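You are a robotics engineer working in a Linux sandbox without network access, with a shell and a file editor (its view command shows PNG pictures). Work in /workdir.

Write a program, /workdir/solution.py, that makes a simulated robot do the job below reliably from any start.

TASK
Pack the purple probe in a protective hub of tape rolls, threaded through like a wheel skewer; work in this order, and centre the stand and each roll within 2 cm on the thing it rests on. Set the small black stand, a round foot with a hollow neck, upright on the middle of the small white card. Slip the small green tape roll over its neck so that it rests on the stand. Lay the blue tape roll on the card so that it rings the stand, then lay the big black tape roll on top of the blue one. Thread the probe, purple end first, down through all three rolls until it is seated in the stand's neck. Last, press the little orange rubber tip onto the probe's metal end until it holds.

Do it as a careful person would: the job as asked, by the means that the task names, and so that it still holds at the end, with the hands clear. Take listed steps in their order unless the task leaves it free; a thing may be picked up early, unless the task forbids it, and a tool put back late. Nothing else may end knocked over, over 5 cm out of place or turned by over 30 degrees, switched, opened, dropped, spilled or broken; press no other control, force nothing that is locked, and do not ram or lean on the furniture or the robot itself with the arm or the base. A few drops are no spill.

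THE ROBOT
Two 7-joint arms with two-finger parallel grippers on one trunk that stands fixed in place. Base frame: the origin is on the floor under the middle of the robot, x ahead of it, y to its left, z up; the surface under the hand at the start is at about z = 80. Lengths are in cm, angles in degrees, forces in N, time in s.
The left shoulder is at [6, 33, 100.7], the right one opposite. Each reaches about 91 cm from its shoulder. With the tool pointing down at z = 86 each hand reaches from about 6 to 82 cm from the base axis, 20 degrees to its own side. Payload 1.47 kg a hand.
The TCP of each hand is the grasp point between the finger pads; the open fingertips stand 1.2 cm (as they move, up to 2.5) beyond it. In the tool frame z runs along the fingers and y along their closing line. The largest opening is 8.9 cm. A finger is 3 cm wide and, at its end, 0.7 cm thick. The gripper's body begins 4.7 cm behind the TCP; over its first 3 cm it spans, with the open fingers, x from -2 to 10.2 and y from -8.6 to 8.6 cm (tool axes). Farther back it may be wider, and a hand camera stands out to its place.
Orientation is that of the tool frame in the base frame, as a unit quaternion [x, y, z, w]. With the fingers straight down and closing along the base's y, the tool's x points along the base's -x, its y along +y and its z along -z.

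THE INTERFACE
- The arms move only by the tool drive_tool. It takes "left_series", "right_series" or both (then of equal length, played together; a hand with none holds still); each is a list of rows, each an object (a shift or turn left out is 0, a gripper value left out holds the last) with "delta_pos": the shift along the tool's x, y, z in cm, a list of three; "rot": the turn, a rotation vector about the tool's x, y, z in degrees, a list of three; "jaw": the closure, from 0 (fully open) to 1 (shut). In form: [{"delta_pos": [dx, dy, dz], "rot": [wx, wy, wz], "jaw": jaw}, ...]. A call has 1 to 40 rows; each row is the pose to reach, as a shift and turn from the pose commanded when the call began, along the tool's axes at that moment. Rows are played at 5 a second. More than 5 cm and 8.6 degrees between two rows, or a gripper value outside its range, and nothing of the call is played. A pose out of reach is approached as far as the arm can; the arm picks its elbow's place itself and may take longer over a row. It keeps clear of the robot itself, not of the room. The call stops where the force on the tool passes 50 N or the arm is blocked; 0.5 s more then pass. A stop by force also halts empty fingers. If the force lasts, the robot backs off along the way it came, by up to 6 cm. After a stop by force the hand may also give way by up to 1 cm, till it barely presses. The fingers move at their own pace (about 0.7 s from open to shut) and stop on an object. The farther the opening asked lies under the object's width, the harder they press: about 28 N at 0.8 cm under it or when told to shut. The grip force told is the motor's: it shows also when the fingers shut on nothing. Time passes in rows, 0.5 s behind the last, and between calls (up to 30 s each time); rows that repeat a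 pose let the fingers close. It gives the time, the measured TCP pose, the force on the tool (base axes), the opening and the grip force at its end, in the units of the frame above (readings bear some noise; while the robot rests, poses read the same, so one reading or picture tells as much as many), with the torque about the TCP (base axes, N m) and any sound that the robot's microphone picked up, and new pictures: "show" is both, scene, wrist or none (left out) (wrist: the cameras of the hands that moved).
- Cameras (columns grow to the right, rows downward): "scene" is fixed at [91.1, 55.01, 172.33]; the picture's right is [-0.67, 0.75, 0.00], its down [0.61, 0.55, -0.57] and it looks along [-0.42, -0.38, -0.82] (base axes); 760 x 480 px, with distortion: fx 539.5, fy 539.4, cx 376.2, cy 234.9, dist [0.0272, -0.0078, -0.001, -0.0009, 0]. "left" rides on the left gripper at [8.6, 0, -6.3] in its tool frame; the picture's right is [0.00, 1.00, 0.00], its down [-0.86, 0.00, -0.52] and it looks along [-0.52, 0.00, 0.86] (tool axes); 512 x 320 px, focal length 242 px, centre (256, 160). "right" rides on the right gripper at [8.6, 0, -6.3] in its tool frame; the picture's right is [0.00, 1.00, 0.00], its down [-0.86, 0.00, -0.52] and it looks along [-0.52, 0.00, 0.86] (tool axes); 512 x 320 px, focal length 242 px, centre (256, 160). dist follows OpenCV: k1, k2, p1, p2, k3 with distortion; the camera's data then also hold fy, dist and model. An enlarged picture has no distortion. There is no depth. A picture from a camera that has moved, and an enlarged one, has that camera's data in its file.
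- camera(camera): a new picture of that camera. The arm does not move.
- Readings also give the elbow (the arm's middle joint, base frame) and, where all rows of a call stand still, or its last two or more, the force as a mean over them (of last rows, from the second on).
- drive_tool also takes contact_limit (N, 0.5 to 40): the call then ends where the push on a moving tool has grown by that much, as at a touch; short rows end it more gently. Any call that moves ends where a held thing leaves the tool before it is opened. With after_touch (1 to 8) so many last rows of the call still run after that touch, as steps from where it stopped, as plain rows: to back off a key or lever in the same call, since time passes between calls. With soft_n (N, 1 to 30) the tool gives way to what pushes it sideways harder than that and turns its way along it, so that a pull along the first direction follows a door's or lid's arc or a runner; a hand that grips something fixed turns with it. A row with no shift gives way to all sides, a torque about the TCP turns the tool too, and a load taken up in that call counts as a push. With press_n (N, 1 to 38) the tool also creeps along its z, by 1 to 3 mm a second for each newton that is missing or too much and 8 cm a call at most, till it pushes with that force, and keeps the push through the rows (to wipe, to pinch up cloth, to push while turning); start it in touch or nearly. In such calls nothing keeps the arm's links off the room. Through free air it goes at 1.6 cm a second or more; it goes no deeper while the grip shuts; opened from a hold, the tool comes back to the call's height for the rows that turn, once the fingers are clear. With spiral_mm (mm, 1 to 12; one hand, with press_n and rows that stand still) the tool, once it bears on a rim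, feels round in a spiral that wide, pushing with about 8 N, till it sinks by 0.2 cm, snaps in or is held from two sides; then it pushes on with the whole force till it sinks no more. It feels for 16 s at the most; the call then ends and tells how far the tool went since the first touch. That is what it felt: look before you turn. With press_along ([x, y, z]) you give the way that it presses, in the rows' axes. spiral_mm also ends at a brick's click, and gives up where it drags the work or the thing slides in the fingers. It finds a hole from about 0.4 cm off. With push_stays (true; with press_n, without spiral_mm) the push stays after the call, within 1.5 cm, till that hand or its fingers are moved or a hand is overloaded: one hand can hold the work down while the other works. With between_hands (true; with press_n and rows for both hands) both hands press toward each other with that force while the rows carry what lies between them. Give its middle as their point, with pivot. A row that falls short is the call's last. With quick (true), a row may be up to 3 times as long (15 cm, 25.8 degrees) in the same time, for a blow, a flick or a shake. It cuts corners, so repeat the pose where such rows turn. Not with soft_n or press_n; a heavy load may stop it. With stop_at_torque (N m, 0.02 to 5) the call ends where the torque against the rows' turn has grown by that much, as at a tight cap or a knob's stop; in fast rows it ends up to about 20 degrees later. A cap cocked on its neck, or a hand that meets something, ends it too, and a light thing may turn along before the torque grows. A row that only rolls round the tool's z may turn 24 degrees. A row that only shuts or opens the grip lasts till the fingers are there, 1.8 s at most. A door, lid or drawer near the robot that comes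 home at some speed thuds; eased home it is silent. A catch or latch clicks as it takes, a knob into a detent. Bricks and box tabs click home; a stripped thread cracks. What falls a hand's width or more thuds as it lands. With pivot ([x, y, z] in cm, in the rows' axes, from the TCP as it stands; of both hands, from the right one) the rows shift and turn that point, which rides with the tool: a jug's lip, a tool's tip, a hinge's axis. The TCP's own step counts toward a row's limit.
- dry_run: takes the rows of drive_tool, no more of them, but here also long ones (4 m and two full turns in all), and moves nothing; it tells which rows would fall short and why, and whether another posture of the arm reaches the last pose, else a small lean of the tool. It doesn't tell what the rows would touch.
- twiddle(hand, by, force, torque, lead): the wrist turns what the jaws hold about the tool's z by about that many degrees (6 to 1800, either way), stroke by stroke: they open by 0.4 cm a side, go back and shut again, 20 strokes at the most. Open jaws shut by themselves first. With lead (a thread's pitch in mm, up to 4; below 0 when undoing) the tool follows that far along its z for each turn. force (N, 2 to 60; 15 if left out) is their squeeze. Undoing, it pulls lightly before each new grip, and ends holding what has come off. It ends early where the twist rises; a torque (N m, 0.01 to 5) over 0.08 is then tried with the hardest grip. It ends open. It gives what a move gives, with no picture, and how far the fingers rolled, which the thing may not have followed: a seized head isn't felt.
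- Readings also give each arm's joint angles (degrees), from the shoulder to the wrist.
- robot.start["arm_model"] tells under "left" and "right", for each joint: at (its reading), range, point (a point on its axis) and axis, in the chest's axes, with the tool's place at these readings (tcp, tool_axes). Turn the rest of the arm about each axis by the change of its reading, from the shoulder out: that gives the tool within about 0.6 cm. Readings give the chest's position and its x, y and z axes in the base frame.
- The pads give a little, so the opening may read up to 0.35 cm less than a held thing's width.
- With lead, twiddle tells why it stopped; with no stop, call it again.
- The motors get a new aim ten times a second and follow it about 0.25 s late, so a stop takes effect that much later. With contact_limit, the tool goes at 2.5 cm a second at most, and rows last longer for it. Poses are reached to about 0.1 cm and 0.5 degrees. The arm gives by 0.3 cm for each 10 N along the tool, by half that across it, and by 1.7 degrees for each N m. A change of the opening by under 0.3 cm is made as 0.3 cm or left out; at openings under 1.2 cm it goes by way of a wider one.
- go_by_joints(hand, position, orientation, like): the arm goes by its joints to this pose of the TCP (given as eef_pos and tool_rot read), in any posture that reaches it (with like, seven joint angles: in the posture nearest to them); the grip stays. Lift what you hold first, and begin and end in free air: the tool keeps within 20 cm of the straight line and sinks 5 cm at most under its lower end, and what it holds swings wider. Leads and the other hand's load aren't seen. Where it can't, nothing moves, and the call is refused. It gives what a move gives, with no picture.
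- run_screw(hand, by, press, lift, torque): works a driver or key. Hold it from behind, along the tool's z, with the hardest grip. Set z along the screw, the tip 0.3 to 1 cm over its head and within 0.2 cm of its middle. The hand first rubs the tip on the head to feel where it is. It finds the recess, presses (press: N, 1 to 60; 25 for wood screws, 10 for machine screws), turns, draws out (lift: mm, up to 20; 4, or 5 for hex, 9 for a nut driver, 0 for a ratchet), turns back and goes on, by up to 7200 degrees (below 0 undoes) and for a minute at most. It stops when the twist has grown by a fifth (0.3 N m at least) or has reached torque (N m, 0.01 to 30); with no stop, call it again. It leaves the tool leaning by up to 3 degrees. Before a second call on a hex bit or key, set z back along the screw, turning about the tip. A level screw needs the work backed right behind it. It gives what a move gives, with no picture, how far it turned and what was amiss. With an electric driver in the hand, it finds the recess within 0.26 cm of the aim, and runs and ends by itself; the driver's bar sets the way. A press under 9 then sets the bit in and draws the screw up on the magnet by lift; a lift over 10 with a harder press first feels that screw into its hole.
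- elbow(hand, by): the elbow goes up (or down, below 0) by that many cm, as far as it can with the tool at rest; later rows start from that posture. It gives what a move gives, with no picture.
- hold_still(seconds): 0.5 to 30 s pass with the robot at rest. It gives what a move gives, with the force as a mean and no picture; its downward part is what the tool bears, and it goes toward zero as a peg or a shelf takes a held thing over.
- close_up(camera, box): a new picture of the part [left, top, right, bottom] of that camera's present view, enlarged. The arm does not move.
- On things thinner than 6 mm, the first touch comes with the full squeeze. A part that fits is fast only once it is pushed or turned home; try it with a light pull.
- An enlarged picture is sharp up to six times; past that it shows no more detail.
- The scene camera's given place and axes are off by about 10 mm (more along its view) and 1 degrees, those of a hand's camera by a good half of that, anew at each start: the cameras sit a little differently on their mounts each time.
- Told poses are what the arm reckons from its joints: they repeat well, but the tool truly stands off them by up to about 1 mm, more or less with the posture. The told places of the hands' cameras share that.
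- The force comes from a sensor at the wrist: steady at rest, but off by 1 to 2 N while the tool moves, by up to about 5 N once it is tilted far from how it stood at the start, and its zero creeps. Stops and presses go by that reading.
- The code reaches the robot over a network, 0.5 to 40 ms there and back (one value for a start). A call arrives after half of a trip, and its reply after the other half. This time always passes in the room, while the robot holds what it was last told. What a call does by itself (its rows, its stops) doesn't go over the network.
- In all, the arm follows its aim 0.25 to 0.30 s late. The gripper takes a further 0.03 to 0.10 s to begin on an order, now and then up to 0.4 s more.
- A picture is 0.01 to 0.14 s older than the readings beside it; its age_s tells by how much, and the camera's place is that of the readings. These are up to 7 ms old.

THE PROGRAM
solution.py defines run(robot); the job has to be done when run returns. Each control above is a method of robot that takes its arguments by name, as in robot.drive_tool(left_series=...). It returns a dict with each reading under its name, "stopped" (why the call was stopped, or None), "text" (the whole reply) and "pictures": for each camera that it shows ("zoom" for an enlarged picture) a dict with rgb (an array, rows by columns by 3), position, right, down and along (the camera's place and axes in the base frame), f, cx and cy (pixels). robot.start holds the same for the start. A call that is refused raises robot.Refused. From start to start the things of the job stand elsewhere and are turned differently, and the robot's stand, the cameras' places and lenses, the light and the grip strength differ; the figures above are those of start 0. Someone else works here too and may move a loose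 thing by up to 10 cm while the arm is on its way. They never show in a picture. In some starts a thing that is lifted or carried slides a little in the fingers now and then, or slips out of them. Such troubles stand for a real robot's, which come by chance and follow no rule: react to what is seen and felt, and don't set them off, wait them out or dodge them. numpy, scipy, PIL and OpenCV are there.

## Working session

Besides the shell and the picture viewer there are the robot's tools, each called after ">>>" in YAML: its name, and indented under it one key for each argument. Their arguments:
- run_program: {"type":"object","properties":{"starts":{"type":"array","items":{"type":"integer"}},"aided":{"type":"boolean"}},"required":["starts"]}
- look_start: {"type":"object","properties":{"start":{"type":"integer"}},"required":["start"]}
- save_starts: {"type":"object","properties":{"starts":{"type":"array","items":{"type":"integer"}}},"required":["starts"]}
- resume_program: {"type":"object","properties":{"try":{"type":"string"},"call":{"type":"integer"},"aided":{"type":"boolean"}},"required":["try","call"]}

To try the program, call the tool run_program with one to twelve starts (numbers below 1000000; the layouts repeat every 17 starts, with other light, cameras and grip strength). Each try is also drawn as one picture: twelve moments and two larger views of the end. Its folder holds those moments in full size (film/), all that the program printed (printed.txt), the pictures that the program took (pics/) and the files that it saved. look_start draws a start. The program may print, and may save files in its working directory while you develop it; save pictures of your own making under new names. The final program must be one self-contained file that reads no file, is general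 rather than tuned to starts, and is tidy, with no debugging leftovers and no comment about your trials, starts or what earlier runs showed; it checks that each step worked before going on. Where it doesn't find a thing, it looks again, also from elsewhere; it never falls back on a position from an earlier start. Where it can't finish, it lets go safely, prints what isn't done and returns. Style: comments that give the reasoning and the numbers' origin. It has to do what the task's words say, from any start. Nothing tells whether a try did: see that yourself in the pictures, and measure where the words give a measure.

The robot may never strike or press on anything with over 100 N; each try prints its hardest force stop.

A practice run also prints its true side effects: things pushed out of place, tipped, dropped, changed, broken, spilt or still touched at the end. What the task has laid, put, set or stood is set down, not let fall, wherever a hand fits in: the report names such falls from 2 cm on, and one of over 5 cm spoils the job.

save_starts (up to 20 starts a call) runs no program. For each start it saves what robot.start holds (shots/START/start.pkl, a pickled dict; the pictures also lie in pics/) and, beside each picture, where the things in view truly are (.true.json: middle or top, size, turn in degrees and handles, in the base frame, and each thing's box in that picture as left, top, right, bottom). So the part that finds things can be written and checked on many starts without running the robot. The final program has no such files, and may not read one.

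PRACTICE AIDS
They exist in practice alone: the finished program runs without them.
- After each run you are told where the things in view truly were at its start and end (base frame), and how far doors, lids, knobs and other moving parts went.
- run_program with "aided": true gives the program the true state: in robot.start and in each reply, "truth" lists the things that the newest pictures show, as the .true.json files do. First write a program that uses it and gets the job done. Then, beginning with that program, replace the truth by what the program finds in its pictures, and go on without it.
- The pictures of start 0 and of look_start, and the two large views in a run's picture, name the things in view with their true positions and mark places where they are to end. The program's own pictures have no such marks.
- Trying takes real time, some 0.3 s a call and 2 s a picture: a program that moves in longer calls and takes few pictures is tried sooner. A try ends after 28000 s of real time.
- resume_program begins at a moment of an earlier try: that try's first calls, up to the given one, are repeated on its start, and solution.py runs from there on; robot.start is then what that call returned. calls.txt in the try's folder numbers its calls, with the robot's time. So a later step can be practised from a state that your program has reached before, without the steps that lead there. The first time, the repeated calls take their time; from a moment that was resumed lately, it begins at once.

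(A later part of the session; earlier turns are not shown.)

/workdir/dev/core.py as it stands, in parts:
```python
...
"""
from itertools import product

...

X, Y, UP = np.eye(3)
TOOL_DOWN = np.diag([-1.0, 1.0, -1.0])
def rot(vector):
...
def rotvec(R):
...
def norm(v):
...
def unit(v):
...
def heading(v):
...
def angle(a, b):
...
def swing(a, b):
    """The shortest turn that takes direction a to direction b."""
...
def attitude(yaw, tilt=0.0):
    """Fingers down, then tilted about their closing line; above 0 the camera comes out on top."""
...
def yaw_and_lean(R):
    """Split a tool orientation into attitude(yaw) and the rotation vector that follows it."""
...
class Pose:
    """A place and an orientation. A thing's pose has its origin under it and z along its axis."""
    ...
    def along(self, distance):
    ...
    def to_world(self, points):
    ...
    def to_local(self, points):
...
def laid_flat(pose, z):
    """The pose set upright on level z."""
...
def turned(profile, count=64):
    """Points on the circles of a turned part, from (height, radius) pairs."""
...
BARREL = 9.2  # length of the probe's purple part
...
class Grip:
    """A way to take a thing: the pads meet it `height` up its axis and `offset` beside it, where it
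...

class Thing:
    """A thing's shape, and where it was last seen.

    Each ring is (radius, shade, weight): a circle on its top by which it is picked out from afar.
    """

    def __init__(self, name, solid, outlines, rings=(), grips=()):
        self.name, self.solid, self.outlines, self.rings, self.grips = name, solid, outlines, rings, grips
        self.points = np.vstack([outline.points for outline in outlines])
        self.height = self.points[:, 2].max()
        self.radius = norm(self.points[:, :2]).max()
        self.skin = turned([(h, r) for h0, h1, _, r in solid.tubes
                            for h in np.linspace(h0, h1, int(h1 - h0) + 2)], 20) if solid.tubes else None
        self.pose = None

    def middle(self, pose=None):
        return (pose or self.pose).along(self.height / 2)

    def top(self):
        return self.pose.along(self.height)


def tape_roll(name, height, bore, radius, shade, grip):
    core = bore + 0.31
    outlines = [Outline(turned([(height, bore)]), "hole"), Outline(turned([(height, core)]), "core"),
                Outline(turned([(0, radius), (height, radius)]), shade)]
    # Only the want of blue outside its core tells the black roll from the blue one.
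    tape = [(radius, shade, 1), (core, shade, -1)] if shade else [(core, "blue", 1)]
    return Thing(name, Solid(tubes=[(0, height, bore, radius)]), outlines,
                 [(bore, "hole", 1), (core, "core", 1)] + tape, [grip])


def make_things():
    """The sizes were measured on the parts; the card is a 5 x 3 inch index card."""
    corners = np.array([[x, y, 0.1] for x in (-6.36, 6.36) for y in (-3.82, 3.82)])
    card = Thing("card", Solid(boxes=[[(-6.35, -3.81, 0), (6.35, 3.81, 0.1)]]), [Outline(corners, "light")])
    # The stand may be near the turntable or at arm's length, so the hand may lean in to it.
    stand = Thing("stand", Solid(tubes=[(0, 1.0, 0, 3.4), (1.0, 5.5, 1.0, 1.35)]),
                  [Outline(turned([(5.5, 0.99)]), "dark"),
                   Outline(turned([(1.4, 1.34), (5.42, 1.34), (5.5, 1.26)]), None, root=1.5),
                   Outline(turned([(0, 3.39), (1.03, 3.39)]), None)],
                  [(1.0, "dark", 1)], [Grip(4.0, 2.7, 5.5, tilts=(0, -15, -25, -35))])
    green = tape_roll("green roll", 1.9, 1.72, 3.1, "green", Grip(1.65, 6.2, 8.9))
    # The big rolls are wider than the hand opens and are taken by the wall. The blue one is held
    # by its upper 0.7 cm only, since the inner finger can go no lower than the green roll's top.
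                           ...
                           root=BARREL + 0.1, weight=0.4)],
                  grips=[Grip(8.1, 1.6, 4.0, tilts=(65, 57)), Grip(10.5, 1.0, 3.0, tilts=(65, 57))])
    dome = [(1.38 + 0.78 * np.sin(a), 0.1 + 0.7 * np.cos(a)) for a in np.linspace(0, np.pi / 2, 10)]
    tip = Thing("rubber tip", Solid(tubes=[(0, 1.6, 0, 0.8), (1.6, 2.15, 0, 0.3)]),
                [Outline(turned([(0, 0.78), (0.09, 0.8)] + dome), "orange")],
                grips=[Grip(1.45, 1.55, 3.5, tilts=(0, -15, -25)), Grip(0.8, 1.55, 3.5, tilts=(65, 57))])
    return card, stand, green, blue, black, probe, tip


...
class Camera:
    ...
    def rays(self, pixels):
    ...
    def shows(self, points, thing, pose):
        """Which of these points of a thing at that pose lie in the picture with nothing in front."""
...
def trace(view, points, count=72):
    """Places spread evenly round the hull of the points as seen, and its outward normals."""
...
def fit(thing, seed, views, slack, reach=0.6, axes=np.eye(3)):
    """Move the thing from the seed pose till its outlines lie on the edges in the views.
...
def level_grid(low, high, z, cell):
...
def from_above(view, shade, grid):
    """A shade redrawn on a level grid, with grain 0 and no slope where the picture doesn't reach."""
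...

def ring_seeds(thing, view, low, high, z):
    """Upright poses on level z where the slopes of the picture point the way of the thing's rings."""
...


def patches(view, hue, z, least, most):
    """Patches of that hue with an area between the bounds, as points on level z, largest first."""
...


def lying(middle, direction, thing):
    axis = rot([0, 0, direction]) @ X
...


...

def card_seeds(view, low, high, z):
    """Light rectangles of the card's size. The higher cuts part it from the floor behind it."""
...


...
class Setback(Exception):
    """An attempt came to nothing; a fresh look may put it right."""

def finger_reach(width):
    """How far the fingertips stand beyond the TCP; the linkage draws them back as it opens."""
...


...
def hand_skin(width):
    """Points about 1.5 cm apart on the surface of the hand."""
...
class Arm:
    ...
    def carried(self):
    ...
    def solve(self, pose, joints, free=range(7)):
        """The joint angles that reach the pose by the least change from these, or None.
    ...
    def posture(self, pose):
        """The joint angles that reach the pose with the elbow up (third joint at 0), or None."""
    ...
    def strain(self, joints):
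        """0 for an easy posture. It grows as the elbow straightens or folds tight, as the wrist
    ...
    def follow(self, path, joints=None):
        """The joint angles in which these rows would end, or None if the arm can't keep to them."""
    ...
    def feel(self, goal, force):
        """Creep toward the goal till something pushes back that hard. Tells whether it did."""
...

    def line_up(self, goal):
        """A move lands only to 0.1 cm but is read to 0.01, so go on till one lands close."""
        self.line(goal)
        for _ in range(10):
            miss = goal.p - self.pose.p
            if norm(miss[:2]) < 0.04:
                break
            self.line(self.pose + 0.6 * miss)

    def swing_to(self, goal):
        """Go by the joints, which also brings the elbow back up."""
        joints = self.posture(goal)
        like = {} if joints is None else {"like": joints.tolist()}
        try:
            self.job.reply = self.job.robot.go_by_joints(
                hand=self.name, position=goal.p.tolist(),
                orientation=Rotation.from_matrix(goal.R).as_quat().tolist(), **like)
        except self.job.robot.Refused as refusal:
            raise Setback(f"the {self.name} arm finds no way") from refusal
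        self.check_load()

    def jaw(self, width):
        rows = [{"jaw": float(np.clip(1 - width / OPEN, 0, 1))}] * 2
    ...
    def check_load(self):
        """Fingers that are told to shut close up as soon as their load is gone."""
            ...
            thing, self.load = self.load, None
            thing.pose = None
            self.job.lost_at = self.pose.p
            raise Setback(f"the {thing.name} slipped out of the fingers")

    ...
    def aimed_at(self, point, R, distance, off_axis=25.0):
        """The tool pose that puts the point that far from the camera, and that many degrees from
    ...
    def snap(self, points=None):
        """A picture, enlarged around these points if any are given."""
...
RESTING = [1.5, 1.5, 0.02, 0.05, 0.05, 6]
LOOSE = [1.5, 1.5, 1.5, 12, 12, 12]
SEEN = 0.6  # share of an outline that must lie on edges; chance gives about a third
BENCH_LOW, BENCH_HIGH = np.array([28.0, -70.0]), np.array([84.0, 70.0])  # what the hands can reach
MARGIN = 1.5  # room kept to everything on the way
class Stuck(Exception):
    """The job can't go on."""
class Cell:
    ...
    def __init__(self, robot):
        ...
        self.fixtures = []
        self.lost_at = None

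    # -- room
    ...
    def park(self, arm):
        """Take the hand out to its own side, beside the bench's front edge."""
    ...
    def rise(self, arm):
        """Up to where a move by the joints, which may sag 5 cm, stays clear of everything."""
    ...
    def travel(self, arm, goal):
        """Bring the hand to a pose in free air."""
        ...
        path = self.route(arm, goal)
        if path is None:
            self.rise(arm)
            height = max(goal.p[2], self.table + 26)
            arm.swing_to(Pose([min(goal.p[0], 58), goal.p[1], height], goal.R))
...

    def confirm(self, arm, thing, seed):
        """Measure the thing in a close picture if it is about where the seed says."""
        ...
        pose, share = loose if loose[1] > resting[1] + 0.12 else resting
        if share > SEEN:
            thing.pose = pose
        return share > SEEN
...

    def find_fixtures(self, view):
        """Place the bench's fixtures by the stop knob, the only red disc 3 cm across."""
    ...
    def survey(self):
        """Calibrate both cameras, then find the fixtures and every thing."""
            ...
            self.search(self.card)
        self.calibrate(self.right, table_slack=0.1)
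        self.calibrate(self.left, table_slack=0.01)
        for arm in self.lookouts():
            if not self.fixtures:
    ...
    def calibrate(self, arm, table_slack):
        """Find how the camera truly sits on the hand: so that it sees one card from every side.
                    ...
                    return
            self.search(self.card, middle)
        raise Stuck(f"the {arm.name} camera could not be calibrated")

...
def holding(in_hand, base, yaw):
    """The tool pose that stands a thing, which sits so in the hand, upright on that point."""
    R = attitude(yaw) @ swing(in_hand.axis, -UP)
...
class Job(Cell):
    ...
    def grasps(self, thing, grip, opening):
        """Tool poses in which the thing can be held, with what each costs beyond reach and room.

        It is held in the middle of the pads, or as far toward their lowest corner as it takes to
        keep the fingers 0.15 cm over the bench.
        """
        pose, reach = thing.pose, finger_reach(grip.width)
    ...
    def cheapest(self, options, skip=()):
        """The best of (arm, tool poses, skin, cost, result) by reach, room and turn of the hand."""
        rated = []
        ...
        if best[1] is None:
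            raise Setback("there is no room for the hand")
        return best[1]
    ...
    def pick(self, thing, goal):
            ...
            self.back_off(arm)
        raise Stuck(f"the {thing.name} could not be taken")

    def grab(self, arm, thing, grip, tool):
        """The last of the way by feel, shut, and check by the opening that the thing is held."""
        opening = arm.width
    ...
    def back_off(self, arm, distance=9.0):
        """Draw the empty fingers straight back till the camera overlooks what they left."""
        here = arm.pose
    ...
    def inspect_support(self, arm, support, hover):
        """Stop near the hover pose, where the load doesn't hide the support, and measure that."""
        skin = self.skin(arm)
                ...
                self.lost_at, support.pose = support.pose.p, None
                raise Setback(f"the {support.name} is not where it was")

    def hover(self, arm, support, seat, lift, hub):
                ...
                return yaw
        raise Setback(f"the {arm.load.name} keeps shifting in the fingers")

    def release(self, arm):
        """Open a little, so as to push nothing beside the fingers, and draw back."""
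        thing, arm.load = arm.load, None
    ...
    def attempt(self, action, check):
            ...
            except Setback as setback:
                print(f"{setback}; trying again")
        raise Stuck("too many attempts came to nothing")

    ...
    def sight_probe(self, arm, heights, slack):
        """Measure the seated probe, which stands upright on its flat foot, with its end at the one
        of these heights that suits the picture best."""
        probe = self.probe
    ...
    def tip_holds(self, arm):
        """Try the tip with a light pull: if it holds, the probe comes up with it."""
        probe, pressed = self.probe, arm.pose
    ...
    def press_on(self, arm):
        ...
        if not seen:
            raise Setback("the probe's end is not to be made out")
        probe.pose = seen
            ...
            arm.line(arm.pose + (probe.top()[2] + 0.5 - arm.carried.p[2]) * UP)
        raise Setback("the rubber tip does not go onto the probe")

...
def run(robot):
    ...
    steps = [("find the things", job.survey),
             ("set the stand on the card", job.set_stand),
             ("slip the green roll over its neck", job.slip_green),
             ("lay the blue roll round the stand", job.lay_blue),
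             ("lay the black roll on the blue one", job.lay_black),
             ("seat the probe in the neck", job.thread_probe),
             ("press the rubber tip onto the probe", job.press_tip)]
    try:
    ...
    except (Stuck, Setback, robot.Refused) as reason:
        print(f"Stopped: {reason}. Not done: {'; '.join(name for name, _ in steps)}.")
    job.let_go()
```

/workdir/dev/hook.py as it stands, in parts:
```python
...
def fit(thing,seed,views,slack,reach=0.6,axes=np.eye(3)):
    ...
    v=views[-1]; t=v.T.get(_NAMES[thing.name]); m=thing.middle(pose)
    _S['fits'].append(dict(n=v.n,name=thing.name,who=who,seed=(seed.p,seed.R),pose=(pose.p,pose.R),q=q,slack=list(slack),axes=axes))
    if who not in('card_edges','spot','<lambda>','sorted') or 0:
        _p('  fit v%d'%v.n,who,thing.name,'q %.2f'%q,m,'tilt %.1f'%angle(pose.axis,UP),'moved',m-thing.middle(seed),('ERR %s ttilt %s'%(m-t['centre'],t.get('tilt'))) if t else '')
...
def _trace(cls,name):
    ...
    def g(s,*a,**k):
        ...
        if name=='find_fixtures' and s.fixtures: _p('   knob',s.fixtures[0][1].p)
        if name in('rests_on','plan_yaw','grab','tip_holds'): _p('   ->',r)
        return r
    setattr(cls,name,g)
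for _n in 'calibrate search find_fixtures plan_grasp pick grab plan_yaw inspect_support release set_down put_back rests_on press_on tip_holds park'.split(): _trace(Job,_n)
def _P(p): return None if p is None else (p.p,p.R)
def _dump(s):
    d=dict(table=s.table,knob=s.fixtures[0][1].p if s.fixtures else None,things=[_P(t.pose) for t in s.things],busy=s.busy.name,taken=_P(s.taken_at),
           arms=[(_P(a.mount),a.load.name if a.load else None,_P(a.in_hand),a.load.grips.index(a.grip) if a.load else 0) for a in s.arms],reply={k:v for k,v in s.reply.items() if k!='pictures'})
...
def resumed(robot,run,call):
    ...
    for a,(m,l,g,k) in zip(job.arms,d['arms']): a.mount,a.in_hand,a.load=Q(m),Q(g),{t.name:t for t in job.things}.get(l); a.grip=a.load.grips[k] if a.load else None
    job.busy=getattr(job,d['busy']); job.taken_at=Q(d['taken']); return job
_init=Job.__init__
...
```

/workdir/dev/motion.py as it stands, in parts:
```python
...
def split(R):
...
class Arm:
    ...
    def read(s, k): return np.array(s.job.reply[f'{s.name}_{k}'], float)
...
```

```bash
cd /workdir/dev; cp -r src src_016; python3 - <<'EOF'
def sub(f,a,b,n=1):
    s=open(f).read(); assert s.count(a)>=1,(f,a); open(f,'w').write(s.replace(a,b) if n==0 else s.replace(a,b,n))
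def cut(f,a,b,new):
    s=open(f).read(); i=s.index(a); j=s.index(b,i) if b else len(s); open(f,'w').write(s[:i]+new+s[j:])
A,B,C,D,E,F,G=['src/'+n for n in 'a_geometry.py b_things.py c_vision.py d_spot.py e_arm.py f_cell.py g_job.py'.split()]
sub(A,'X, Y, UP = np.eye(3)','X, _, UP = np.eye(3)')
cut(B,'class Thing:','def tape_roll','''class Thing:
    """A thing's shape, and where it is.

    It is picked out from afar by its `hue` or by its `rings`, circles on its top, each of which is
    (radius, shade, weight).
    """

    def __init__(self, name, solid, outlines, rings=(), hue=None, grips=()):
        self.name, self.solid, self.outlines = name, solid, outlines
        self.rings, self.hue, self.grips = rings, hue, grips
        self.points = np.vstack([outline.points for outline in outlines])
        self.height = self.points[:, 2].max()
        self.radius = norm(self.points[:, :2]).max()
        self.skin = turned([(h, r) for h0, h1, _, r in solid.tubes
                            for h in np.linspace(h0, h1, int(h1 - h0) + 2)], 20) if solid.tubes else None
        self.pose = None  # None while its place is not known
        self.last_place = None

    def middle(self, pose=None):
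        return (pose or self.pose).along(self.height / 2)

    def top(self):
        return self.pose.along(self.height)

    def about(self, middle, axis):
        return Pose(middle - self.height / 2 * axis, swing(UP, axis))

    def lose(self, pose=None):
        """Give up its pose, but keep where to begin the search."""
        self.last_place, self.pose = self.middle(pose), None


''')
sub(B,'def tape_roll(name, height, bore, radius, shade, grip):','def tape_roll(name, height, bore, radius, shade, *grips):')
sub(B,'+ tape, [grip])','+ tape, grips=grips)')
sub(B,'[(1.0, "dark", 1)], [Grip','[(1.0, "dark", 1)], grips=[Grip')
sub(B,'''    green = tape_roll("green roll", 1.9, 1.72, 3.1, "green", Grip(1.65, 6.2, 8.9))''','''    # The second grip takes the green roll by what stands out over the blue one.
    green = tape_roll("green roll", 1.9, 1.72, 3.1, "green", Grip(1.65, 6.2, 8.9), Grip(2.6, 6.2, 7.6))''')
sub(B,'grips=[Grip(8.1, 1.6, 4.0, tilts=(65, 57)), Grip(10.5, 1.0, 3.0, tilts=(65, 57))])','hue="purple", grips=[Grip(8.1, 1.6, 4.0, tilts=(65, 57)), Grip(11.0, 1.0, 3.0, tilts=(57,))])')
sub(B,'"orange")],\n                grips','"orange")], hue="orange",\n                grips')
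# ---- spotting
cut(D,'def ring_seeds','def patches','''def ring_seeds(thing, view, low, high, levels):
    """Upright poses on these levels where the picture slopes the way of the thing's rings, best first."""
    cell, found = 0.2, []
    for z in levels:
        grid = level_grid(low - thing.radius, high + thing.radius, z + thing.height, cell)
        score = 0
        for radius, shade, weight in thing.rings:
            image, inside = from_above(view, shade, grid)
            down_y, down_x = -np.array(np.gradient(image)) * inside
            steepness = np.hypot(down_x, down_y) + 1.5
            reach = int(radius / cell) + 2
            dy, dx = np.mgrid[-reach:reach + 1, -reach:reach + 1]
            band = np.maximum(1 - np.abs(np.hypot(dx, dy) - radius / cell), 0)
            band /= band.sum() * np.maximum(np.hypot(dx, dy), 1)
            score += weight * (cv2.filter2D(down_x / steepness, -1, band * dx)
                               + cv2.filter2D(down_y / steepness, -1, band * dy))
        peaks = (score == cv2.dilate(score, np.ones((11, 11)))) & (score > 0.25)
        found += zip(score[peaks], grid[peaks])
    seeds = [Pose(p - thing.height * UP) for _, p in sorted(found, key=lambda peak: -peak[0])
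             if np.all((p[:2] > low) & (p[:2] < high))]
    return [seed for seed in seeds[:40]
            if view.shows(seed.to_world(thing.outlines[0].points), thing, seed).mean() > 0.4]


''')
cut(D,'def lying(','def card_seeds','''def coloured(thing, view, z):
    """Patches of the thing's hue, from a tenth of its size as seen from the side to twice that."""
    side = 2 * thing.radius * thing.height
    return patches(view, thing.hue, z + thing.radius, 0.1 * side, 2 * side)


def probe_seeds(probe, view, z):
    """The probe lying along each purple patch, either way round, with its barrel on the patch."""
    seeds = []
    for points in coloured(probe, view, z):
        middle = points.mean(0)
        line = np.linalg.svd(points - middle, full_matrices=False)[2][0]
        for axis in (line, -line):
            ends = np.percentile((points - middle) @ axis, [0.5, 99.5])
            seeds.append(probe.about(middle + (ends.mean() + (probe.height - BARREL) / 2) * axis, axis))
    return seeds


def fan(*cones):
    """Directions spread round cones about the upright, each given as (tilt, count)."""
    return [rot([0, 0, 360 * k / count]) @ rot([0, tilt, 0]) @ UP for tilt, count in cones for k in range(count)]


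def meeting_point(views, bundles, guess):
    """Where the views' bundles of rays meet; the guess decides what they leave open."""
    across = [np.eye(3) - np.outer(ray, ray) for ray in (unit(rays.mean(0)) for rays in bundles)]
    return np.linalg.solve(sum(across) + 0.002 * np.eye(3),
                           sum(a @ view.pose.p for a, view in zip(across, views)) + 0.002 * guess)


def common_line(bundles):
    """The direction of a rod: each bundle of rays spans a plane that holds it."""
    planes = [np.linalg.svd(rays, full_matrices=False)[2][2] for rays in bundles]
    return np.linalg.svd(np.array(planes))[2][2]


''')
# ---- arm
sub(E,'''def finger_reach''','''class NoRoom(Setback):
    """No hand gets at a place."""


def finger_reach''')
cut(E,'    def line_up','    def jaw(','''    def line_up(self, goal):
        """A move lands only to 0.1 cm but is read to 0.01, so mend one that lands wide."""
        self.line(goal)
        for _ in range(3):
            miss = goal.p - self.pose.p
            if norm(miss[:2]) > 0.06:
                self.line(self.pose + 0.6 * miss)

    def swing_to(self, goal):
        """Go by the joints: into the posture with the elbow up, or else into any."""
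        joints = self.posture(goal)
        for like in ([] if joints is None else [{"like": joints.tolist()}]) + [{}]:
            with suppress(self.job.robot.Refused):
                self.job.reply = self.job.robot.go_by_joints(
                    hand=self.name, position=goal.p.tolist(),
                    orientation=Rotation.from_matrix(goal.R).as_quat().tolist(), **like)
                return self.check_load()
        raise Setback(f"the {self.name} arm finds no way")

''')
sub(A,'from itertools import product','from contextlib import suppress\nfrom itertools import product')
sub(E,'''            thing.pose = None
            self.job.lost_at = self.pose.p
''','''            thing.lose(self.carried)
            self.jaw(self.grip.opening)
''')
# ---- cell
sub(F,"        self.lost_at = None\n","")
sub(F,'''        if path is None:
            self.rise(arm)
            height''','''        # On long ways the elbow drifts round; an empty hand doesn't let it go past 70 degrees.
        if path is None or (not arm.load and abs(arm.follow(path)[2]) > 70):
            self.rise(arm)
            height''')
cut(F,'    def confirm','    def find_fixtures','''    def confirm(self, arm, thing, seed, needed=SEEN):
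        """Measure the thing in a close picture if it is about where the seed says."""
        view = arm.snap(seed.to_world(thing.points))
        resting, loose = (fit(thing, seed, [view], slack) for slack in (RESTING, LOOSE))
        pose, share = loose if loose[1] > resting[1] + 0.12 else resting
        if share > needed:
            thing.pose = pose
        return share > needed

    def guesses(self, thing, view, levels=(0,)):
        """Poses in which a wide picture may show the thing, resting that high over the bench."""
        if thing is self.card:
            seeds = card_seeds(view, BENCH_LOW, BENCH_HIGH, self.table)
        elif thing is self.probe:
            seeds = probe_seeds(thing, view, self.table)
        elif thing is self.tip:
            seeds = [laid_flat(Pose(points.mean(0)), self.table) for points in coloured(thing, view, self.table)]
        else:
            seeds = ring_seeds(thing, view, BENCH_LOW, BENCH_HIGH, self.table + np.array(levels))[:8]
        return [seed for seed in seeds if self.on_bench(thing.middle(seed))]

    def on_bench(self, point):
        return (np.all((point[:2] > BENCH_LOW) & (point[:2] < BENCH_HIGH))
                and all(solid.distance(pose.to_local(point)) > 0 for solid, pose in self.fixtures))

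    def spot(self, arm, thing, view):
        """Pick the thing out of a wide picture, and confirm it; one picture has to be a clear one."""
        found = sorted((fit(thing, seed, [view], RESTING) for seed in self.guesses(thing, view)), key=lambda f: -f[1])
        return any(self.confirm(arm, thing, pose, CLEAR) for pose, share in found[:3] if share > 0.3)

    def look(self, arm, thing):
        """Measure the thing from where the hand is: where it was, or else anywhere in view."""
        return bool(thing.pose and self.confirm(arm, thing, thing.pose)) or self.spot(arm, thing, arm.snap())

    def lookouts(self, near=None):
        """Move a hand from one high view of the bench to the next, and yield it at each."""
        places = [(62, 22), (62, -22), (46, 0), (48, 42), (48, -42)]
        if near is not None:
            places = [np.clip(near[:2], (42, -50), (64, 50))] + sorted(places, key=lambda p: norm(p - near[:2]))
        for yaw, tilt, distance in ((180, 31, 38), (90, 15, 34), (270, 15, 34)):
            for x, y in places:
                arm = self.left if y >= 0 else self.right
                pose = arm.aimed_at(np.array([x, y, self.table]), attitude(yaw, tilt), distance, off_axis=31)
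                if arm.strain(arm.posture(pose)) < 4:
                    self.travel(arm, pose)
                    yield arm

    def views_around(self, place):
        """Look at a place from straight above and from three sides, yielding the arm each time."""
        arm = self.left if place[1] >= 0 else self.right
        easy_yaw = heading(place - arm.model_points[0]) + 180
        for turn, tilt in ((0, 31), (-100, 0), (0, 0), (100, 0)):
            pose = arm.aimed_at(place, attitude(easy_yaw + turn, tilt), 34, off_axis=31)
            if arm.strain(arm.posture(pose)) < 6:
                self.travel(arm, pose)
                yield arm

    def examine(self, thing, place):
        """Find how the thing lies near that place, be it tilted or on top of others."""
        views, bundles = [], []
        for arm in self.views_around(place):
            if not thing.hue:
                views.append(arm.snap())
                continue
            patch = min(coloured(thing, arm.snap(), place[2]), key=lambda p: norm(p.mean(0) - place), default=None)
            if patch is not None and norm(patch.mean(0) - place) < 10:
                views.append(arm.snap(patch.mean(0) + 0.7 * thing.height * np.array(fan((90, 4)))))
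                bundles.append(unit(patch - views[-1].pose.p))
        if not views:
            return False
        if thing is self.probe:
            middle, line = meeting_point(views, bundles, place), common_line(bundles)
            seeds = [thing.about(middle + shift * axis, axis) for axis in (line, -line) for shift in (-1, 0.5, 2)]
        elif thing is self.tip:
            middle = meeting_point(views, bundles, place)
            seeds = [thing.about(middle, axis) for axis in fan((0, 1), (45, 6), (90, 10), (135, 6))]
        else:
            rings = ring_seeds(thing, views[0], place[:2] - 7, place[:2] + 7, self.table + np.arange(0, 7, 1.5))
            seeds = [Pose(ring.along(thing.height) - thing.height * axis, swing(UP, axis))
                     for ring in rings[:3] for axis in fan((0, 1), (16, 6), (32, 8))]
        found = sorted((fit(thing, seed, views, LOOSE, reach=1.2) for seed in seeds), key=lambda f: -f[1])
        pose, share = max((fit(thing, pose, views, LOOSE) for pose, _ in found[:3]), key=lambda f: f[1], default=(None, 0))
        if share > SEEN:
            thing.pose = self.settled(thing, pose)
        return share > SEEN

    def settled(self, thing, pose):
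        """A pose that is nearly flat on the bench, standing or lying, made exactly so."""
        tilt = angle(pose.axis, UP)
        axis = UP if tilt < 45 else unit(pose.axis * [1, 1, 0])
        flat = thing.about(np.r_[thing.middle(pose)[:2], self.table + (thing.height / 2 if tilt < 45 else thing.radius)], axis)
        return flat if angle(axis, pose.axis) < 4 and abs(thing.middle(flat)[2] - thing.middle(pose)[2]) < 0.5 else pose

    def search(self, thing):
        """Look all over the bench for a thing whose place isn't known, first where it was lost."""
        for arm in self.lookouts(thing.last_place):
            view = arm.snap()
            if thing is self.card:
                if self.spot(arm, thing, view):
                    return
                continue
            tried = []
            for seed in self.guesses(thing, view, levels=(0, 1.5, 3, 4.5, 6))[:4]:
                place = np.r_[thing.middle(seed)[:2], self.table + 2]
                if all(norm(place - other) > 5 for other in tried):
                    tried.append(place)
                    if self.examine(thing, place):
                        return
        raise Stuck(f"the {thing.name} is nowhere to be seen")

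''')
sub(F,'''SEEN = 0.6  # share of an outline that must lie on edges; chance gives about a third
''','''SEEN, CLEAR = 0.6, 0.75  # shares of an outline that must lie on edges; chance gives about a third
''')
sub(F,'''        self.calibrate(self.right, table_slack=0.1)
        self.calibrate(self.left, table_slack=0.01)
''','''        # An arm's own errors grow as it stretches, so the nearer one measures the bench's level.
        near, far = self.arms if self.card.pose.p[1] > 0 else self.arms[::-1]
        self.calibrate(near, table_slack=0.05)
        self.calibrate(far, table_slack=0.005)
''')
sub(F,"            self.search(self.card, middle)\n","            self.card.lose()\n            self.search(self.card)\n")
sub(F,"share > SEEN:\n                if norm(pose.p - self.card.pose.p) > 3","share > SEEN and self.on_bench(pose.p):\n                if norm(pose.p - self.card.pose.p) > 3")
EOF
cat > src/g_job.py <<'EOF'
# ---------------------------------------------------------------------------- handling

TOUCH = 3.0  # a push that is felt for sure: the reading is off by 1 to 2 N while the tool moves


def holding(in_hand, base, yaw):
    """The tool pose that stands a thing, which sits so in the hand, upright on that point."""
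    R = attitude(yaw) @ swing(in_hand.axis, -UP)
    return Pose(base - R @ in_hand.p, R)


class Handler(Cell):
    """Taking things, watching them in the fingers, and letting them go."""

    def __init__(self, robot):
        super().__init__(robot)
        self.bad_grasps = []  # tool poses in which a grasp has failed

    def grasps(self, thing, grip, opening):
        """Tool poses in which the thing can be held, with what each costs beyond reach and room.

        It is held in the middle of the pads, or as far toward their lowest corner as it takes to
        keep the fingers 0.15 cm over the bench.
        """
        pose, reach = thing.pose, finger_reach(grip.width)
        spot = pose.along(grip.height)
        for yaw, tilt, side in product(np.arange(0, 360, 7.5), grip.tilts, {grip.offset, -grip.offset}):
            R = swing(UP, pose.axis) @ attitude(heading(pose.axis) + yaw, tilt)
            if angle(R[:, 2], -UP) < 70:
                corner = np.array([np.clip(-15 * R[2, 0], -1.5, 1.5), 0, 1.15])
                headroom = spot[2] - R[2, 1] * side - abs(R[2, 1]) * (opening / 2 + 0.7) - self.table - 0.15
                inset = max(1 + headroom / (R @ corner)[2], 0)
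                if inset < 0.82:
                    tool = Pose(spot - R @ ([0, side, reach - 1.15] + inset * corner), R)
                    failures = sum(norm(tool.p - bad.p) < 1.5 and norm(rotvec(R.T @ bad.R)) < 25
                                   for bad in self.bad_grasps)
                    yield tool, abs(tilt - grip.tilts[0]) / 60 + 4 * inset ** 2 + failures

    def cheapest(self, options, skip=()):
        """The best of (arm, tool poses, skin, cost, result) by reach, room and turn of the hand."""
        rated = []
        for arm, poses, skin, cost, result in options:
            cost += norm(rotvec(arm.pose.R.T @ poses[0].R)) / 400
            room = min(self.room(pose.to_world(skin), skip) for pose in poses)
            if room > 0.15 and cost < np.inf and poses[0].to_world(skin)[:, 2].min() > self.table - 0.05:
                rated.append((cost + 3 * max(1 - room / 2.5, 0) ** 2, arm, poses, result))
        best = np.inf, None
        for cost, arm, poses, result in sorted(rated, key=lambda option: option[0]):
            if cost < best[0]:
                cost += max(arm.strain(arm.posture(pose)) for pose in poses)
                best = min(best, (cost, result), key=lambda option: option[0])
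        if best[1] is None:
            raise NoRoom("there is no room for the hand")
        return best[1]

    def plan_grasp(self, thing, goal):
        """Choose the arm and the grasp; given a goal, the arm has to stand the thing there too."""
        options, at_goal = [], {}
        for rank, grip in enumerate(thing.grips):
            for opening, penalty in ((grip.opening, 0), (grip.width + 1.0, 1)):
                skin = hand_skin(opening)
                for arm, (tool, cost) in product(self.arms, self.grasps(thing, grip, opening)):
                    in_hand = tool.inverse @ thing.pose
                    kind = arm, grip, round(in_hand.axis[0], 2), round(in_hand.p[1], 1)
                    if kind not in at_goal:
                        at_goal[kind] = 0 if goal is None else min(
                            arm.strain(arm.posture(holding(in_hand, goal, yaw))) for yaw in range(0, 360, 45))
                    cost += 2.5 * rank + penalty + at_goal[kind] + norm(tool.p - arm.model_points[0]) / 40
                    poses = [tool, tool + -3 * tool.axis, tool + -9 * tool.axis]
                    options.append((arm, poses, skin, cost, (arm, tool, grip, opening)))
        return self.cheapest(options, skip=[thing])

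    def pick(self, thing, goal=None):
        """Take the thing and lift it off; gives the arm that holds it."""
        for _ in range(4):
            if not thing.pose:
                self.search(thing)
            arm, tool, grip, opening = self.plan_grasp(thing, goal)
            tool = self.close_in(arm, thing, tool, opening)
            if tool and self.grab(arm, thing, grip, tool):
                return arm
            self.back_off(arm)
        if thing.pose:
            thing.lose()
        raise Setback(f"the {thing.name} could not be taken")

    def close_in(self, arm, thing, tool, opening):
        """Measure the thing from afar and again with the fingers just over it, since someone may
        move it meanwhile. Gives the grasp, mended by what was seen, or None if it no longer suits."""
        planned = thing.pose
        clearance = (planned.to_world(thing.points) @ -tool.axis).max() + tool.along(2.5) @ tool.axis
        self.travel(arm, tool + -(8 + thing.radius / 2) * tool.axis)
        arm.jaw(opening)
        for back in (min(clearance + 0.8, 5), None):
            if not self.look(arm, thing):
                thing.lose()
                return None
            if norm(thing.middle() - thing.middle(planned)) > 1.5 or angle(thing.pose.axis, planned.axis) > 12:
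                return None
            mended = Pose(thing.pose.p, swing(planned.axis, thing.pose.axis) @ planned.R) @ planned.inverse @ tool
            if back:
                arm.line(mended + -back * tool.axis, contact_limit=5)
        return mended

    def grab(self, arm, thing, grip, tool):
        """The last of the way by feel, shut, and check by the opening that the thing is held."""
        opening = arm.width
        blocked = arm.feel(tool, 5) and norm(arm.pose.p - tool.p) > 0.4
        if not blocked:
            arm.jaw(0)
        if blocked or abs(arm.width - grip.width) > 0.4:
            arm.jaw(opening)
            self.bad_grasps.append(tool)
            return False
        # Shutting has drawn the part between the pads to their middle, and square to them.
        seen = arm.pose.inverse @ thing.pose
        spot, axis = seen.along(grip.height), unit(seen.axis * [1, 0, 1])
        spot[1] = np.sign(spot[1]) * grip.offset
        arm.load, arm.grip = thing, grip
        arm.in_hand = Pose(spot - grip.height * axis, swing(seen.axis, axis) @ seen.R)
        arm.line(arm.pose + UP, step=0.5)
        return True

    def back_off(self, arm, distance=9.0):
        """Draw the empty fingers straight back till the camera overlooks what they left."""
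        here = arm.pose
        arm.line(here + -min(distance, max(self.table + 24 - here.p[2], 0) / -here.axis[2]) * here.axis)

    def look_in_hand(self, arm):
        """Measure how the load sits now, and tell whether it could be made out. It can only slide
        along the pads and turn between them; the 0.2 cm across them are the camera's own error."""
        thing, tool, expected = arm.load, arm.pose, arm.carried
        view = arm.snap(expected.to_world(thing.points))
        slack = [0.4, 0.2, 0.4, 1.5, 5, 1.5]
        pose, share = fit(thing, expected, [view], slack, axes=tool.R)
        if share < 0.72:
            pads = Pose(tool.along(1.5), tool.R)
            for drop, turn in product((0, 0.8, 1.6), (0, -10, 10, -22, 22)):
                slid = Pose(pads.p - drop * UP, pads.R @ rot([0, turn, 0])) @ pads.inverse @ expected
                found = fit(thing, slid, [view], slack, axes=tool.R)
                pose, share = found if found[1] > share + 0.05 else (pose, share)
        if share > 0.45:
            arm.in_hand = tool.inverse @ pose
        return share > 0.45

    def release(self, arm):
        """Open a little, so as to push nothing beside the fingers, and draw back."""
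        thing, arm.load = arm.load, None
        thing.pose = arm.carried
        arm.jaw(arm.width + (0.7 if arm.grip.offset else 1.6))
        self.back_off(arm)

    def put_down(self, arm):
        """Set the load on a free spot nearby that both arms reach: standing if the hand holds it
        along its axis, else lying."""
        thing, skin, here = arm.load, self.skin(arm), arm.load.middle(arm.carried)
        rest = swing(arm.in_hand.axis, -UP if angle(arm.in_hand.axis, -UP) < 50 else X)
        size = max(thing.radius, thing.height / 2)
        spots = [spot for spot in self.fixtures[0][1].p + FREE_SPOTS
                 if self.room(spot[None] + UP) > size + 4 and norm(spot - self.card.pose.p) > size + 13]

        def cost(spot):
            stretch = max(norm((spot - each.model_points[0])[:2]) for each in self.arms)
            return norm(spot - here) / 20 + max(stretch - 60, 0) / 4

        options = []
        for spot, yaw in product(sorted(spots, key=cost)[:12], range(0, 360, 30)):
            R = attitude(yaw) @ rest
            tool = Pose(spot - R @ thing.middle(arm.in_hand), R)
            tool += (self.table - tool.to_world(skin)[:, 2].min()) * UP
            options.append((arm, [tool, tool + 6 * UP], skin, cost(spot), tool))
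        tool = self.cheapest(options)
        self.travel(arm, tool + 3.5 * UP)
        arm.feel(tool + -1.5 * UP, TOUCH)
        self.release(arm)
        thing.lose()

    def set_aside(self, thing, spare=()):
        """Move the thing to a free spot. If no hand gets at it, its tallest neighbour goes first."""
        try:
            arm = self.pick(thing)
        except NoRoom:
            neighbours = [other for other in (self.green, self.blue, self.black, self.probe)
                          if other.pose and other not in (thing, *spare)
                          and norm((other.middle() - thing.middle())[:2]) < 14]
            if not neighbours:
                raise Stuck(f"no hand gets at the {thing.name}") from None
            neighbour = max(neighbours, key=lambda other: other.top()[2])
            self.set_aside(neighbour, (thing, *spare))
            self.search(neighbour)
            return self.set_aside(thing, (neighbour, *spare))
        self.put_down(arm)


# ---------------------------------------------------------------------------- the job

WELL = 0.8  # height of the floor of the stand's neck
SPIGOT = 1.0  # how far the probe's end goes into the rubber tip
ROUNDS = 24  # six steps, and three more attempts for each


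class Step:
    """A thing to be put on its support's axis, with its base `seat` over the support's base.

    It comes in `lift` higher, may be let go `gap` over its seat, and is in place within `off_centre`
    and `tilt`.
    """

    def __init__(self, words, thing, support, seat, lift, gap, off_centre, tilt):
        self.words, self.thing, self.support = words, thing, support
        self.seat, self.lift, self.gap, self.off_centre, self.tilt = seat, lift, gap, off_centre, tilt

    def base(self, lift=0.0):
        return self.support.pose.p + (self.seat + lift) * UP

    def done(self):
        if not (self.thing.pose and self.support.pose):
            return False
        miss = self.thing.pose.p - self.base()
        return norm(miss[:2]) < self.off_centre and abs(miss[2]) < 0.5 and angle(self.thing.pose.axis, UP) < self.tilt


class Job(Handler):
    """The steps of the job, and the loop that takes up the first one that isn't done."""

    def __init__(self, robot):
        super().__init__(robot)
        card, stand, green, blue, black, probe, tip = self.things
        self.steps = [
            # The stand is black like the fingers, so a slide in them shows only as an early touch.
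            Step("set the stand on the card", stand, card, 0.1, 3.0, 1.3, 1.2, 4),
            # Its core meets the foot's cone 1.3 cm up. It comes in 1 cm over the neck.
            Step("slip the green roll over its neck", green, stand, 1.3, 5.2, 0.6, 0.9, 8),
            # No finger fits between the two rolls: the inner one lands on the green roll while the
            # blue one still has 1.5 cm to go. Lying flat, it is at most 1.1 cm off centre.
            Step("lay the blue roll round the stand", blue, stand, 0.0, 6.5, 1.9, 1.4, 4),
            Step("lay the black roll on the blue one", black, blue, blue.height, 4.0, 0.4, 1.2, 4),
            # It comes in 1 cm over the black roll, and may lean 5 degrees in the neck.
            Step("seat the probe in the neck", probe, stand, WELL, 7.5, 0.7, 0.9, 8),
            Step("press the rubber tip onto the probe", tip, probe, probe.height - SPIGOT, 3.2, 0, 0.9, 15),
        ]

    # -- placing

    def plan_yaw(self, arm, step):
        """The hand's yaw for the step. Its fingers may come as near to the hub as the step needs."""
        skin = hand_skin(arm.width + 1)
        options = [(arm, [holding(arm.in_hand, step.base(up), yaw) for up in (0, step.lift + 1)], skin, 0, [yaw])
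                   for yaw in range(0, 360, 15)]
        return self.cheapest(options, skip=self.things[:self.things.index(step.thing)])[0]

    def inspect_support(self, arm, support, hover):
        """Stop near the hover pose, where the load doesn't hide the support, and measure that."""
        skin = self.skin(arm)
        level = rot([0, 0, yaw_and_lean(hover.R)[0]])
        shifts = product((0, 3, 6, -3, -6), (0, 3, -3, 6, -6, 9, -9), (0, 3, 6))
        rated = []
        for pose in (hover + level @ shift for shift in sorted(shifts, key=norm)):
            camera = arm.camera(pose)
            places = trace(camera, support.pose.to_world(support.outlines[0].points), 24)[0]
            share = camera.shows(places, support, support.pose).mean()
            if self.room(pose.to_world(skin)) > 0.7 and arm.strain(arm.posture(pose)) < np.inf:
                rated.append((share, pose))
                if share > 0.9:
                    break
        self.travel(arm, max(rated, key=lambda option: option[0])[1] if rated else hover)
        if not self.look(arm, support):
            self.travel(arm, hover + 10 * UP)
            if not self.look(arm, support):
                support.lose()
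                raise Setback(f"the {support.name} is not where it was")

    def hover(self, arm, step, yaw):
        """Bring the load upright over its seat, however it sits in the fingers by now."""
        base = step.base(step.lift)
        for _ in range(4):
            self.travel(arm, holding(arm.in_hand, base, yaw))
            if arm.load is not self.stand and not self.look_in_hand(arm):
                raise Setback(f"the {arm.load.name} is not to be made out in the fingers")
            if norm(arm.carried.p - base) < 0.8 and angle(arm.carried.axis, UP) < 4:
                return
        raise Setback(f"the {arm.load.name} keeps shifting in the fingers")

    def set_down(self, arm, step):
        """Lower the load onto its seat by feel; let go only if it touches down where it should."""
        for _ in range(4):
            planned, yaw = step.support.pose, self.plan_yaw(arm, step)
            self.inspect_support(arm, step.support, holding(arm.in_hand, step.base(step.lift), yaw))
            if not all(earlier.done() for earlier in self.steps[:self.steps.index(step)]):
                raise Setback(f"the {step.support.name} has been moved")
            if norm(step.support.pose.p - planned.p) > 1.5:
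                continue
            self.hover(arm, step, yaw)
            over = holding(arm.in_hand, step.base(step.lift), yaw)
            arm.line(over)
            if arm.feel(over + -(step.lift + 1.2) * UP, TOUCH) and arm.carried.p[2] < step.base(step.gap)[2]:
                self.release(arm)
                step.thing.pose = Pose([*step.thing.pose.p[:2], step.base()[2]])
                return
            arm.line(over)
        raise Setback(f"the {step.thing.name} does not go down onto the {step.support.name}")

    # -- pressing the tip on

    def sight_probe(self, arm, heights, slack):
        """Measure the seated probe, which stands upright on its flat foot, with its end at the one
        of these heights that suits the picture best. Tells whether it could be made out."""
        probe = self.probe
        view = arm.snap(probe.pose.to_world(probe.points[probe.points[:, 2] > BARREL - 2]))
        seeds = [Pose([*probe.pose.p[:2], z - probe.height]) for z in heights]
        pose, share = max((fit(probe, seed, [view], [slack, slack, 0.02, 0.3, 0.3, 0.1], reach)
                           for seed, reach in product(seeds, (0.6, 1.2))), key=lambda found: found[1])
        if share > SEEN:
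            probe.pose = pose
        return share > SEEN

    def start_tip(self, arm, step):
        """Line the held tip up over the probe's end, and push it on.

        Its mouth takes the end from 0.1 cm off, under 8 to 10 N. Both are measured from one place,
        so that the camera's errors cancel. Where the tip lands on its rim, a picture of that contact
        tells what is left; the arm's own scatter is as large, so it may take several goes.
        """
        probe, yaw = self.probe, self.plan_yaw(arm, step)
        self.hover(arm, step, yaw)
        if not self.sight_probe(arm, [self.table + self.card.height + WELL + probe.height], 0.7):
            probe.lose()
            raise Setback("the probe's end is not to be made out")
        for shift in (0, 0, 0, 0, 0.1, -0.1, 0.1, -0.1, 0.2, -0.2):
            arm.line_up(holding(arm.in_hand, probe.top() + 0.5 * UP + shift * attitude(yaw)[:, 0], yaw))
            touched = not arm.line(arm.pose + -3.5 * UP, step=0.15, contact_limit=11)
            self.look_in_hand(arm)
            if touched and arm.carried.p[2] < probe.top()[2] - SPIGOT / 2:
                return
            self.sight_probe(arm, [arm.carried.p[2] if touched else probe.top()[2]], 0.3)
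            arm.line(arm.pose + (probe.top()[2] + 0.5 - arm.carried.p[2]) * UP)
        raise Setback("the rubber tip does not go onto the probe")

    def tip_holds(self, arm):
        """Try the tip with a light pull: if it holds, the probe comes up with it."""
        pressed = arm.pose
        self.sight_probe(arm, [self.probe.top()[2]], 0.3)
        seated = self.probe.pose
        arm.line(pressed + 0.5 * UP, step=0.25)
        self.sight_probe(arm, self.probe.top()[2] + np.array([0, arm.pose.p[2] - pressed.p[2]]), 0.06)
        lifted, self.probe.pose = self.probe.pose, seated
        arm.feel(pressed + -0.3 * UP, TOUCH)
        return lifted.p[2] > seated.p[2] + 0.2

    def press_on(self, arm, step):
        """Push the tip home, harder each time till it holds."""
        self.start_tip(arm, step)
        for force in (16, 20, 25):
            arm.line(arm.pose + -2.5 * UP, step=0.15, contact_limit=force)
            if self.tip_holds(arm):
                return self.release(arm)
        self.release(arm)
        self.tip.lose()
        raise Stuck("the rubber tip sits on the probe but was not seen to hold")

    # -- the whole

    def next_step(self):
        """The first step that isn't done; what was lost on the way is looked for."""
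        for step in self.steps:
            for thing in (step.support, step.thing):
                if not thing.pose:
                    self.search(thing)
            if not step.done():
                return step
        return None

    def do(self, step):
        """Take the thing to its seat, and look at it there."""
        later = [other.thing for other in self.steps[self.steps.index(step) + 1:-1] if other.done()]
        if later:
            return self.set_aside(max(later, key=lambda thing: thing.top()[2]))
        try:
            arm = self.pick(step.thing, step.base(step.lift + 1))
        except NoRoom:
            return self.set_aside(step.thing)
        (self.press_on if step.thing is self.tip else self.set_down)(arm, step)
        if not self.confirm(arm, step.thing, step.thing.pose):
            step.thing.lose()

    def work(self):
        self.survey()
        for _ in range(ROUNDS):
            try:
                for arm in self.arms:
                    if arm.load:
                        self.put_down(arm)
                step = self.next_step()
                if step is None:
                    return
                self.do(step)
                print(f"{step.words}: {'done' if step.done() else 'not yet'}")
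            except Setback as setback:
                print(f"{setback}; trying again")
        raise Stuck("too many attempts came to nothing")

    def let_go(self):
        """Set down whatever is still held, if need be straight under the hand, and take the hands away."""
        for arm in self.arms:
            with suppress(Setback):
                if arm.load:
                    self.put_down(arm)
            with suppress(Setback):
                if arm.load:
                    arm.feel(arm.pose + (self.table - arm.pose.p[2]) * UP, TOUCH)
                    self.release(arm)
            with suppress(Setback):
                self.park(arm)


def run(robot):
    job = Job(robot)
    try:
        job.work()
    except (Stuck, Setback, robot.Refused) as reason:
        print(f"Stopped: {reason}.")
    job.let_go()
    undone = [step.words for step in job.steps if not step.done()]
    print(f"Not done: {'; '.join(undone)}." if undone else "All steps are done.")
EOF
python3 - <<'EOF'
s=open('/workdir/dev/src/b_things.py').read()
s=s.rstrip('\n')+'''
# Spots on the open part of the bench, whose front edge is 40 cm before the knob.
FREE_SPOTS = np.array([(x, y, 0.0) for x in range(-31, -10, 3) for y in range(-78, 22, 3)])


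'''
open('/workdir/dev/src/b_things.py','w').write(s)
s=open('/workdir/dev/hook.py').read()
s=s.replace("busy=s.busy.name,taken=_P(s.taken_at),","").replace("job.busy=getattr(job,d['busy']); job.taken_at=Q(d['taken']); ","")
s=s.replace("'calibrate search find_fixtures plan_grasp pick grab plan_yaw inspect_support release set_down put_back rests_on press_on tip_holds park'","'calibrate search examine find_fixtures plan_grasp pick grab plan_yaw inspect_support release set_down put_down set_aside press_on tip_holds'")
s=s.replace("'rests_on','plan_yaw'","'examine','plan_yaw'")
s=s.replace("if who not in('card_edges','spot','<lambda>','sorted') or 0:","if who not in('card_edges','spot','<lambda>','sorted') and not (who=='examine' and reach>1):")
s=s.replace("_S['fits'].append(dict(n=v.n,","_S['fits'].append(dict(n=v.n,ns=[w.n for w in views],")
open('/workdir/dev/hook.py','w').write(s)
EOF
python3 build.py hook.py; python3 -m pyflakes core.py 2>&1 | head; python3 -c "
import core"; python3 t_plan.py | cut -c1-230 | sed 's/ s[0-9.]*.[0-9.]*|/|/g' | sed -n '2p;4p;7p;9p'
```

```text
python3.13: No module named pyflakes
 1 sta l g0 o5.5 t  0 r 0|gre l g0 o8.9 t  0 r 0|blu l g0 o4.0 t  0 r 0|bla r g0 o4.2 t  0 r 0|pro l g0 o4.0 t 65 r 0|rub r g0 o3.5 t  0 r 0 s0.0/0.0 10s
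 3 sta l g0 o5.5 t  0 r 0|gre l g0 o8.9 t  0 r 0|blu l g0 o4.0 t  0 r 0|bla r g0 o4.2 t  0 r 0|pro l g0 o2.6 t 57 r 8|rub r g0 o3.5 t  0 r 0 s0.0/0.0 10s
 6 sta l g0 o5.5 t 15 r 0|gre l g0 o8.9 t  0 r 0|blu l g0 o4.0 t  0 r 0|bla r g0 o4.2 t  0 r 0|pro l g1 o3.0 t 57 r 0|rub r g0 o3.5 t  0 r 0 s0.0/0.0 10s
 8 sta r g0 o5.5 t 25 r 0|gre l g0 o8.9 t  0 r 0|blu l g0 o4.0 t  0 r 0|bla r g0 o4.2 t  0 r 0|pro l g0 o4.0 t 65 r 0|rub l g0 o3.5 t 15 r 0 s0.0/0.0 13s
```

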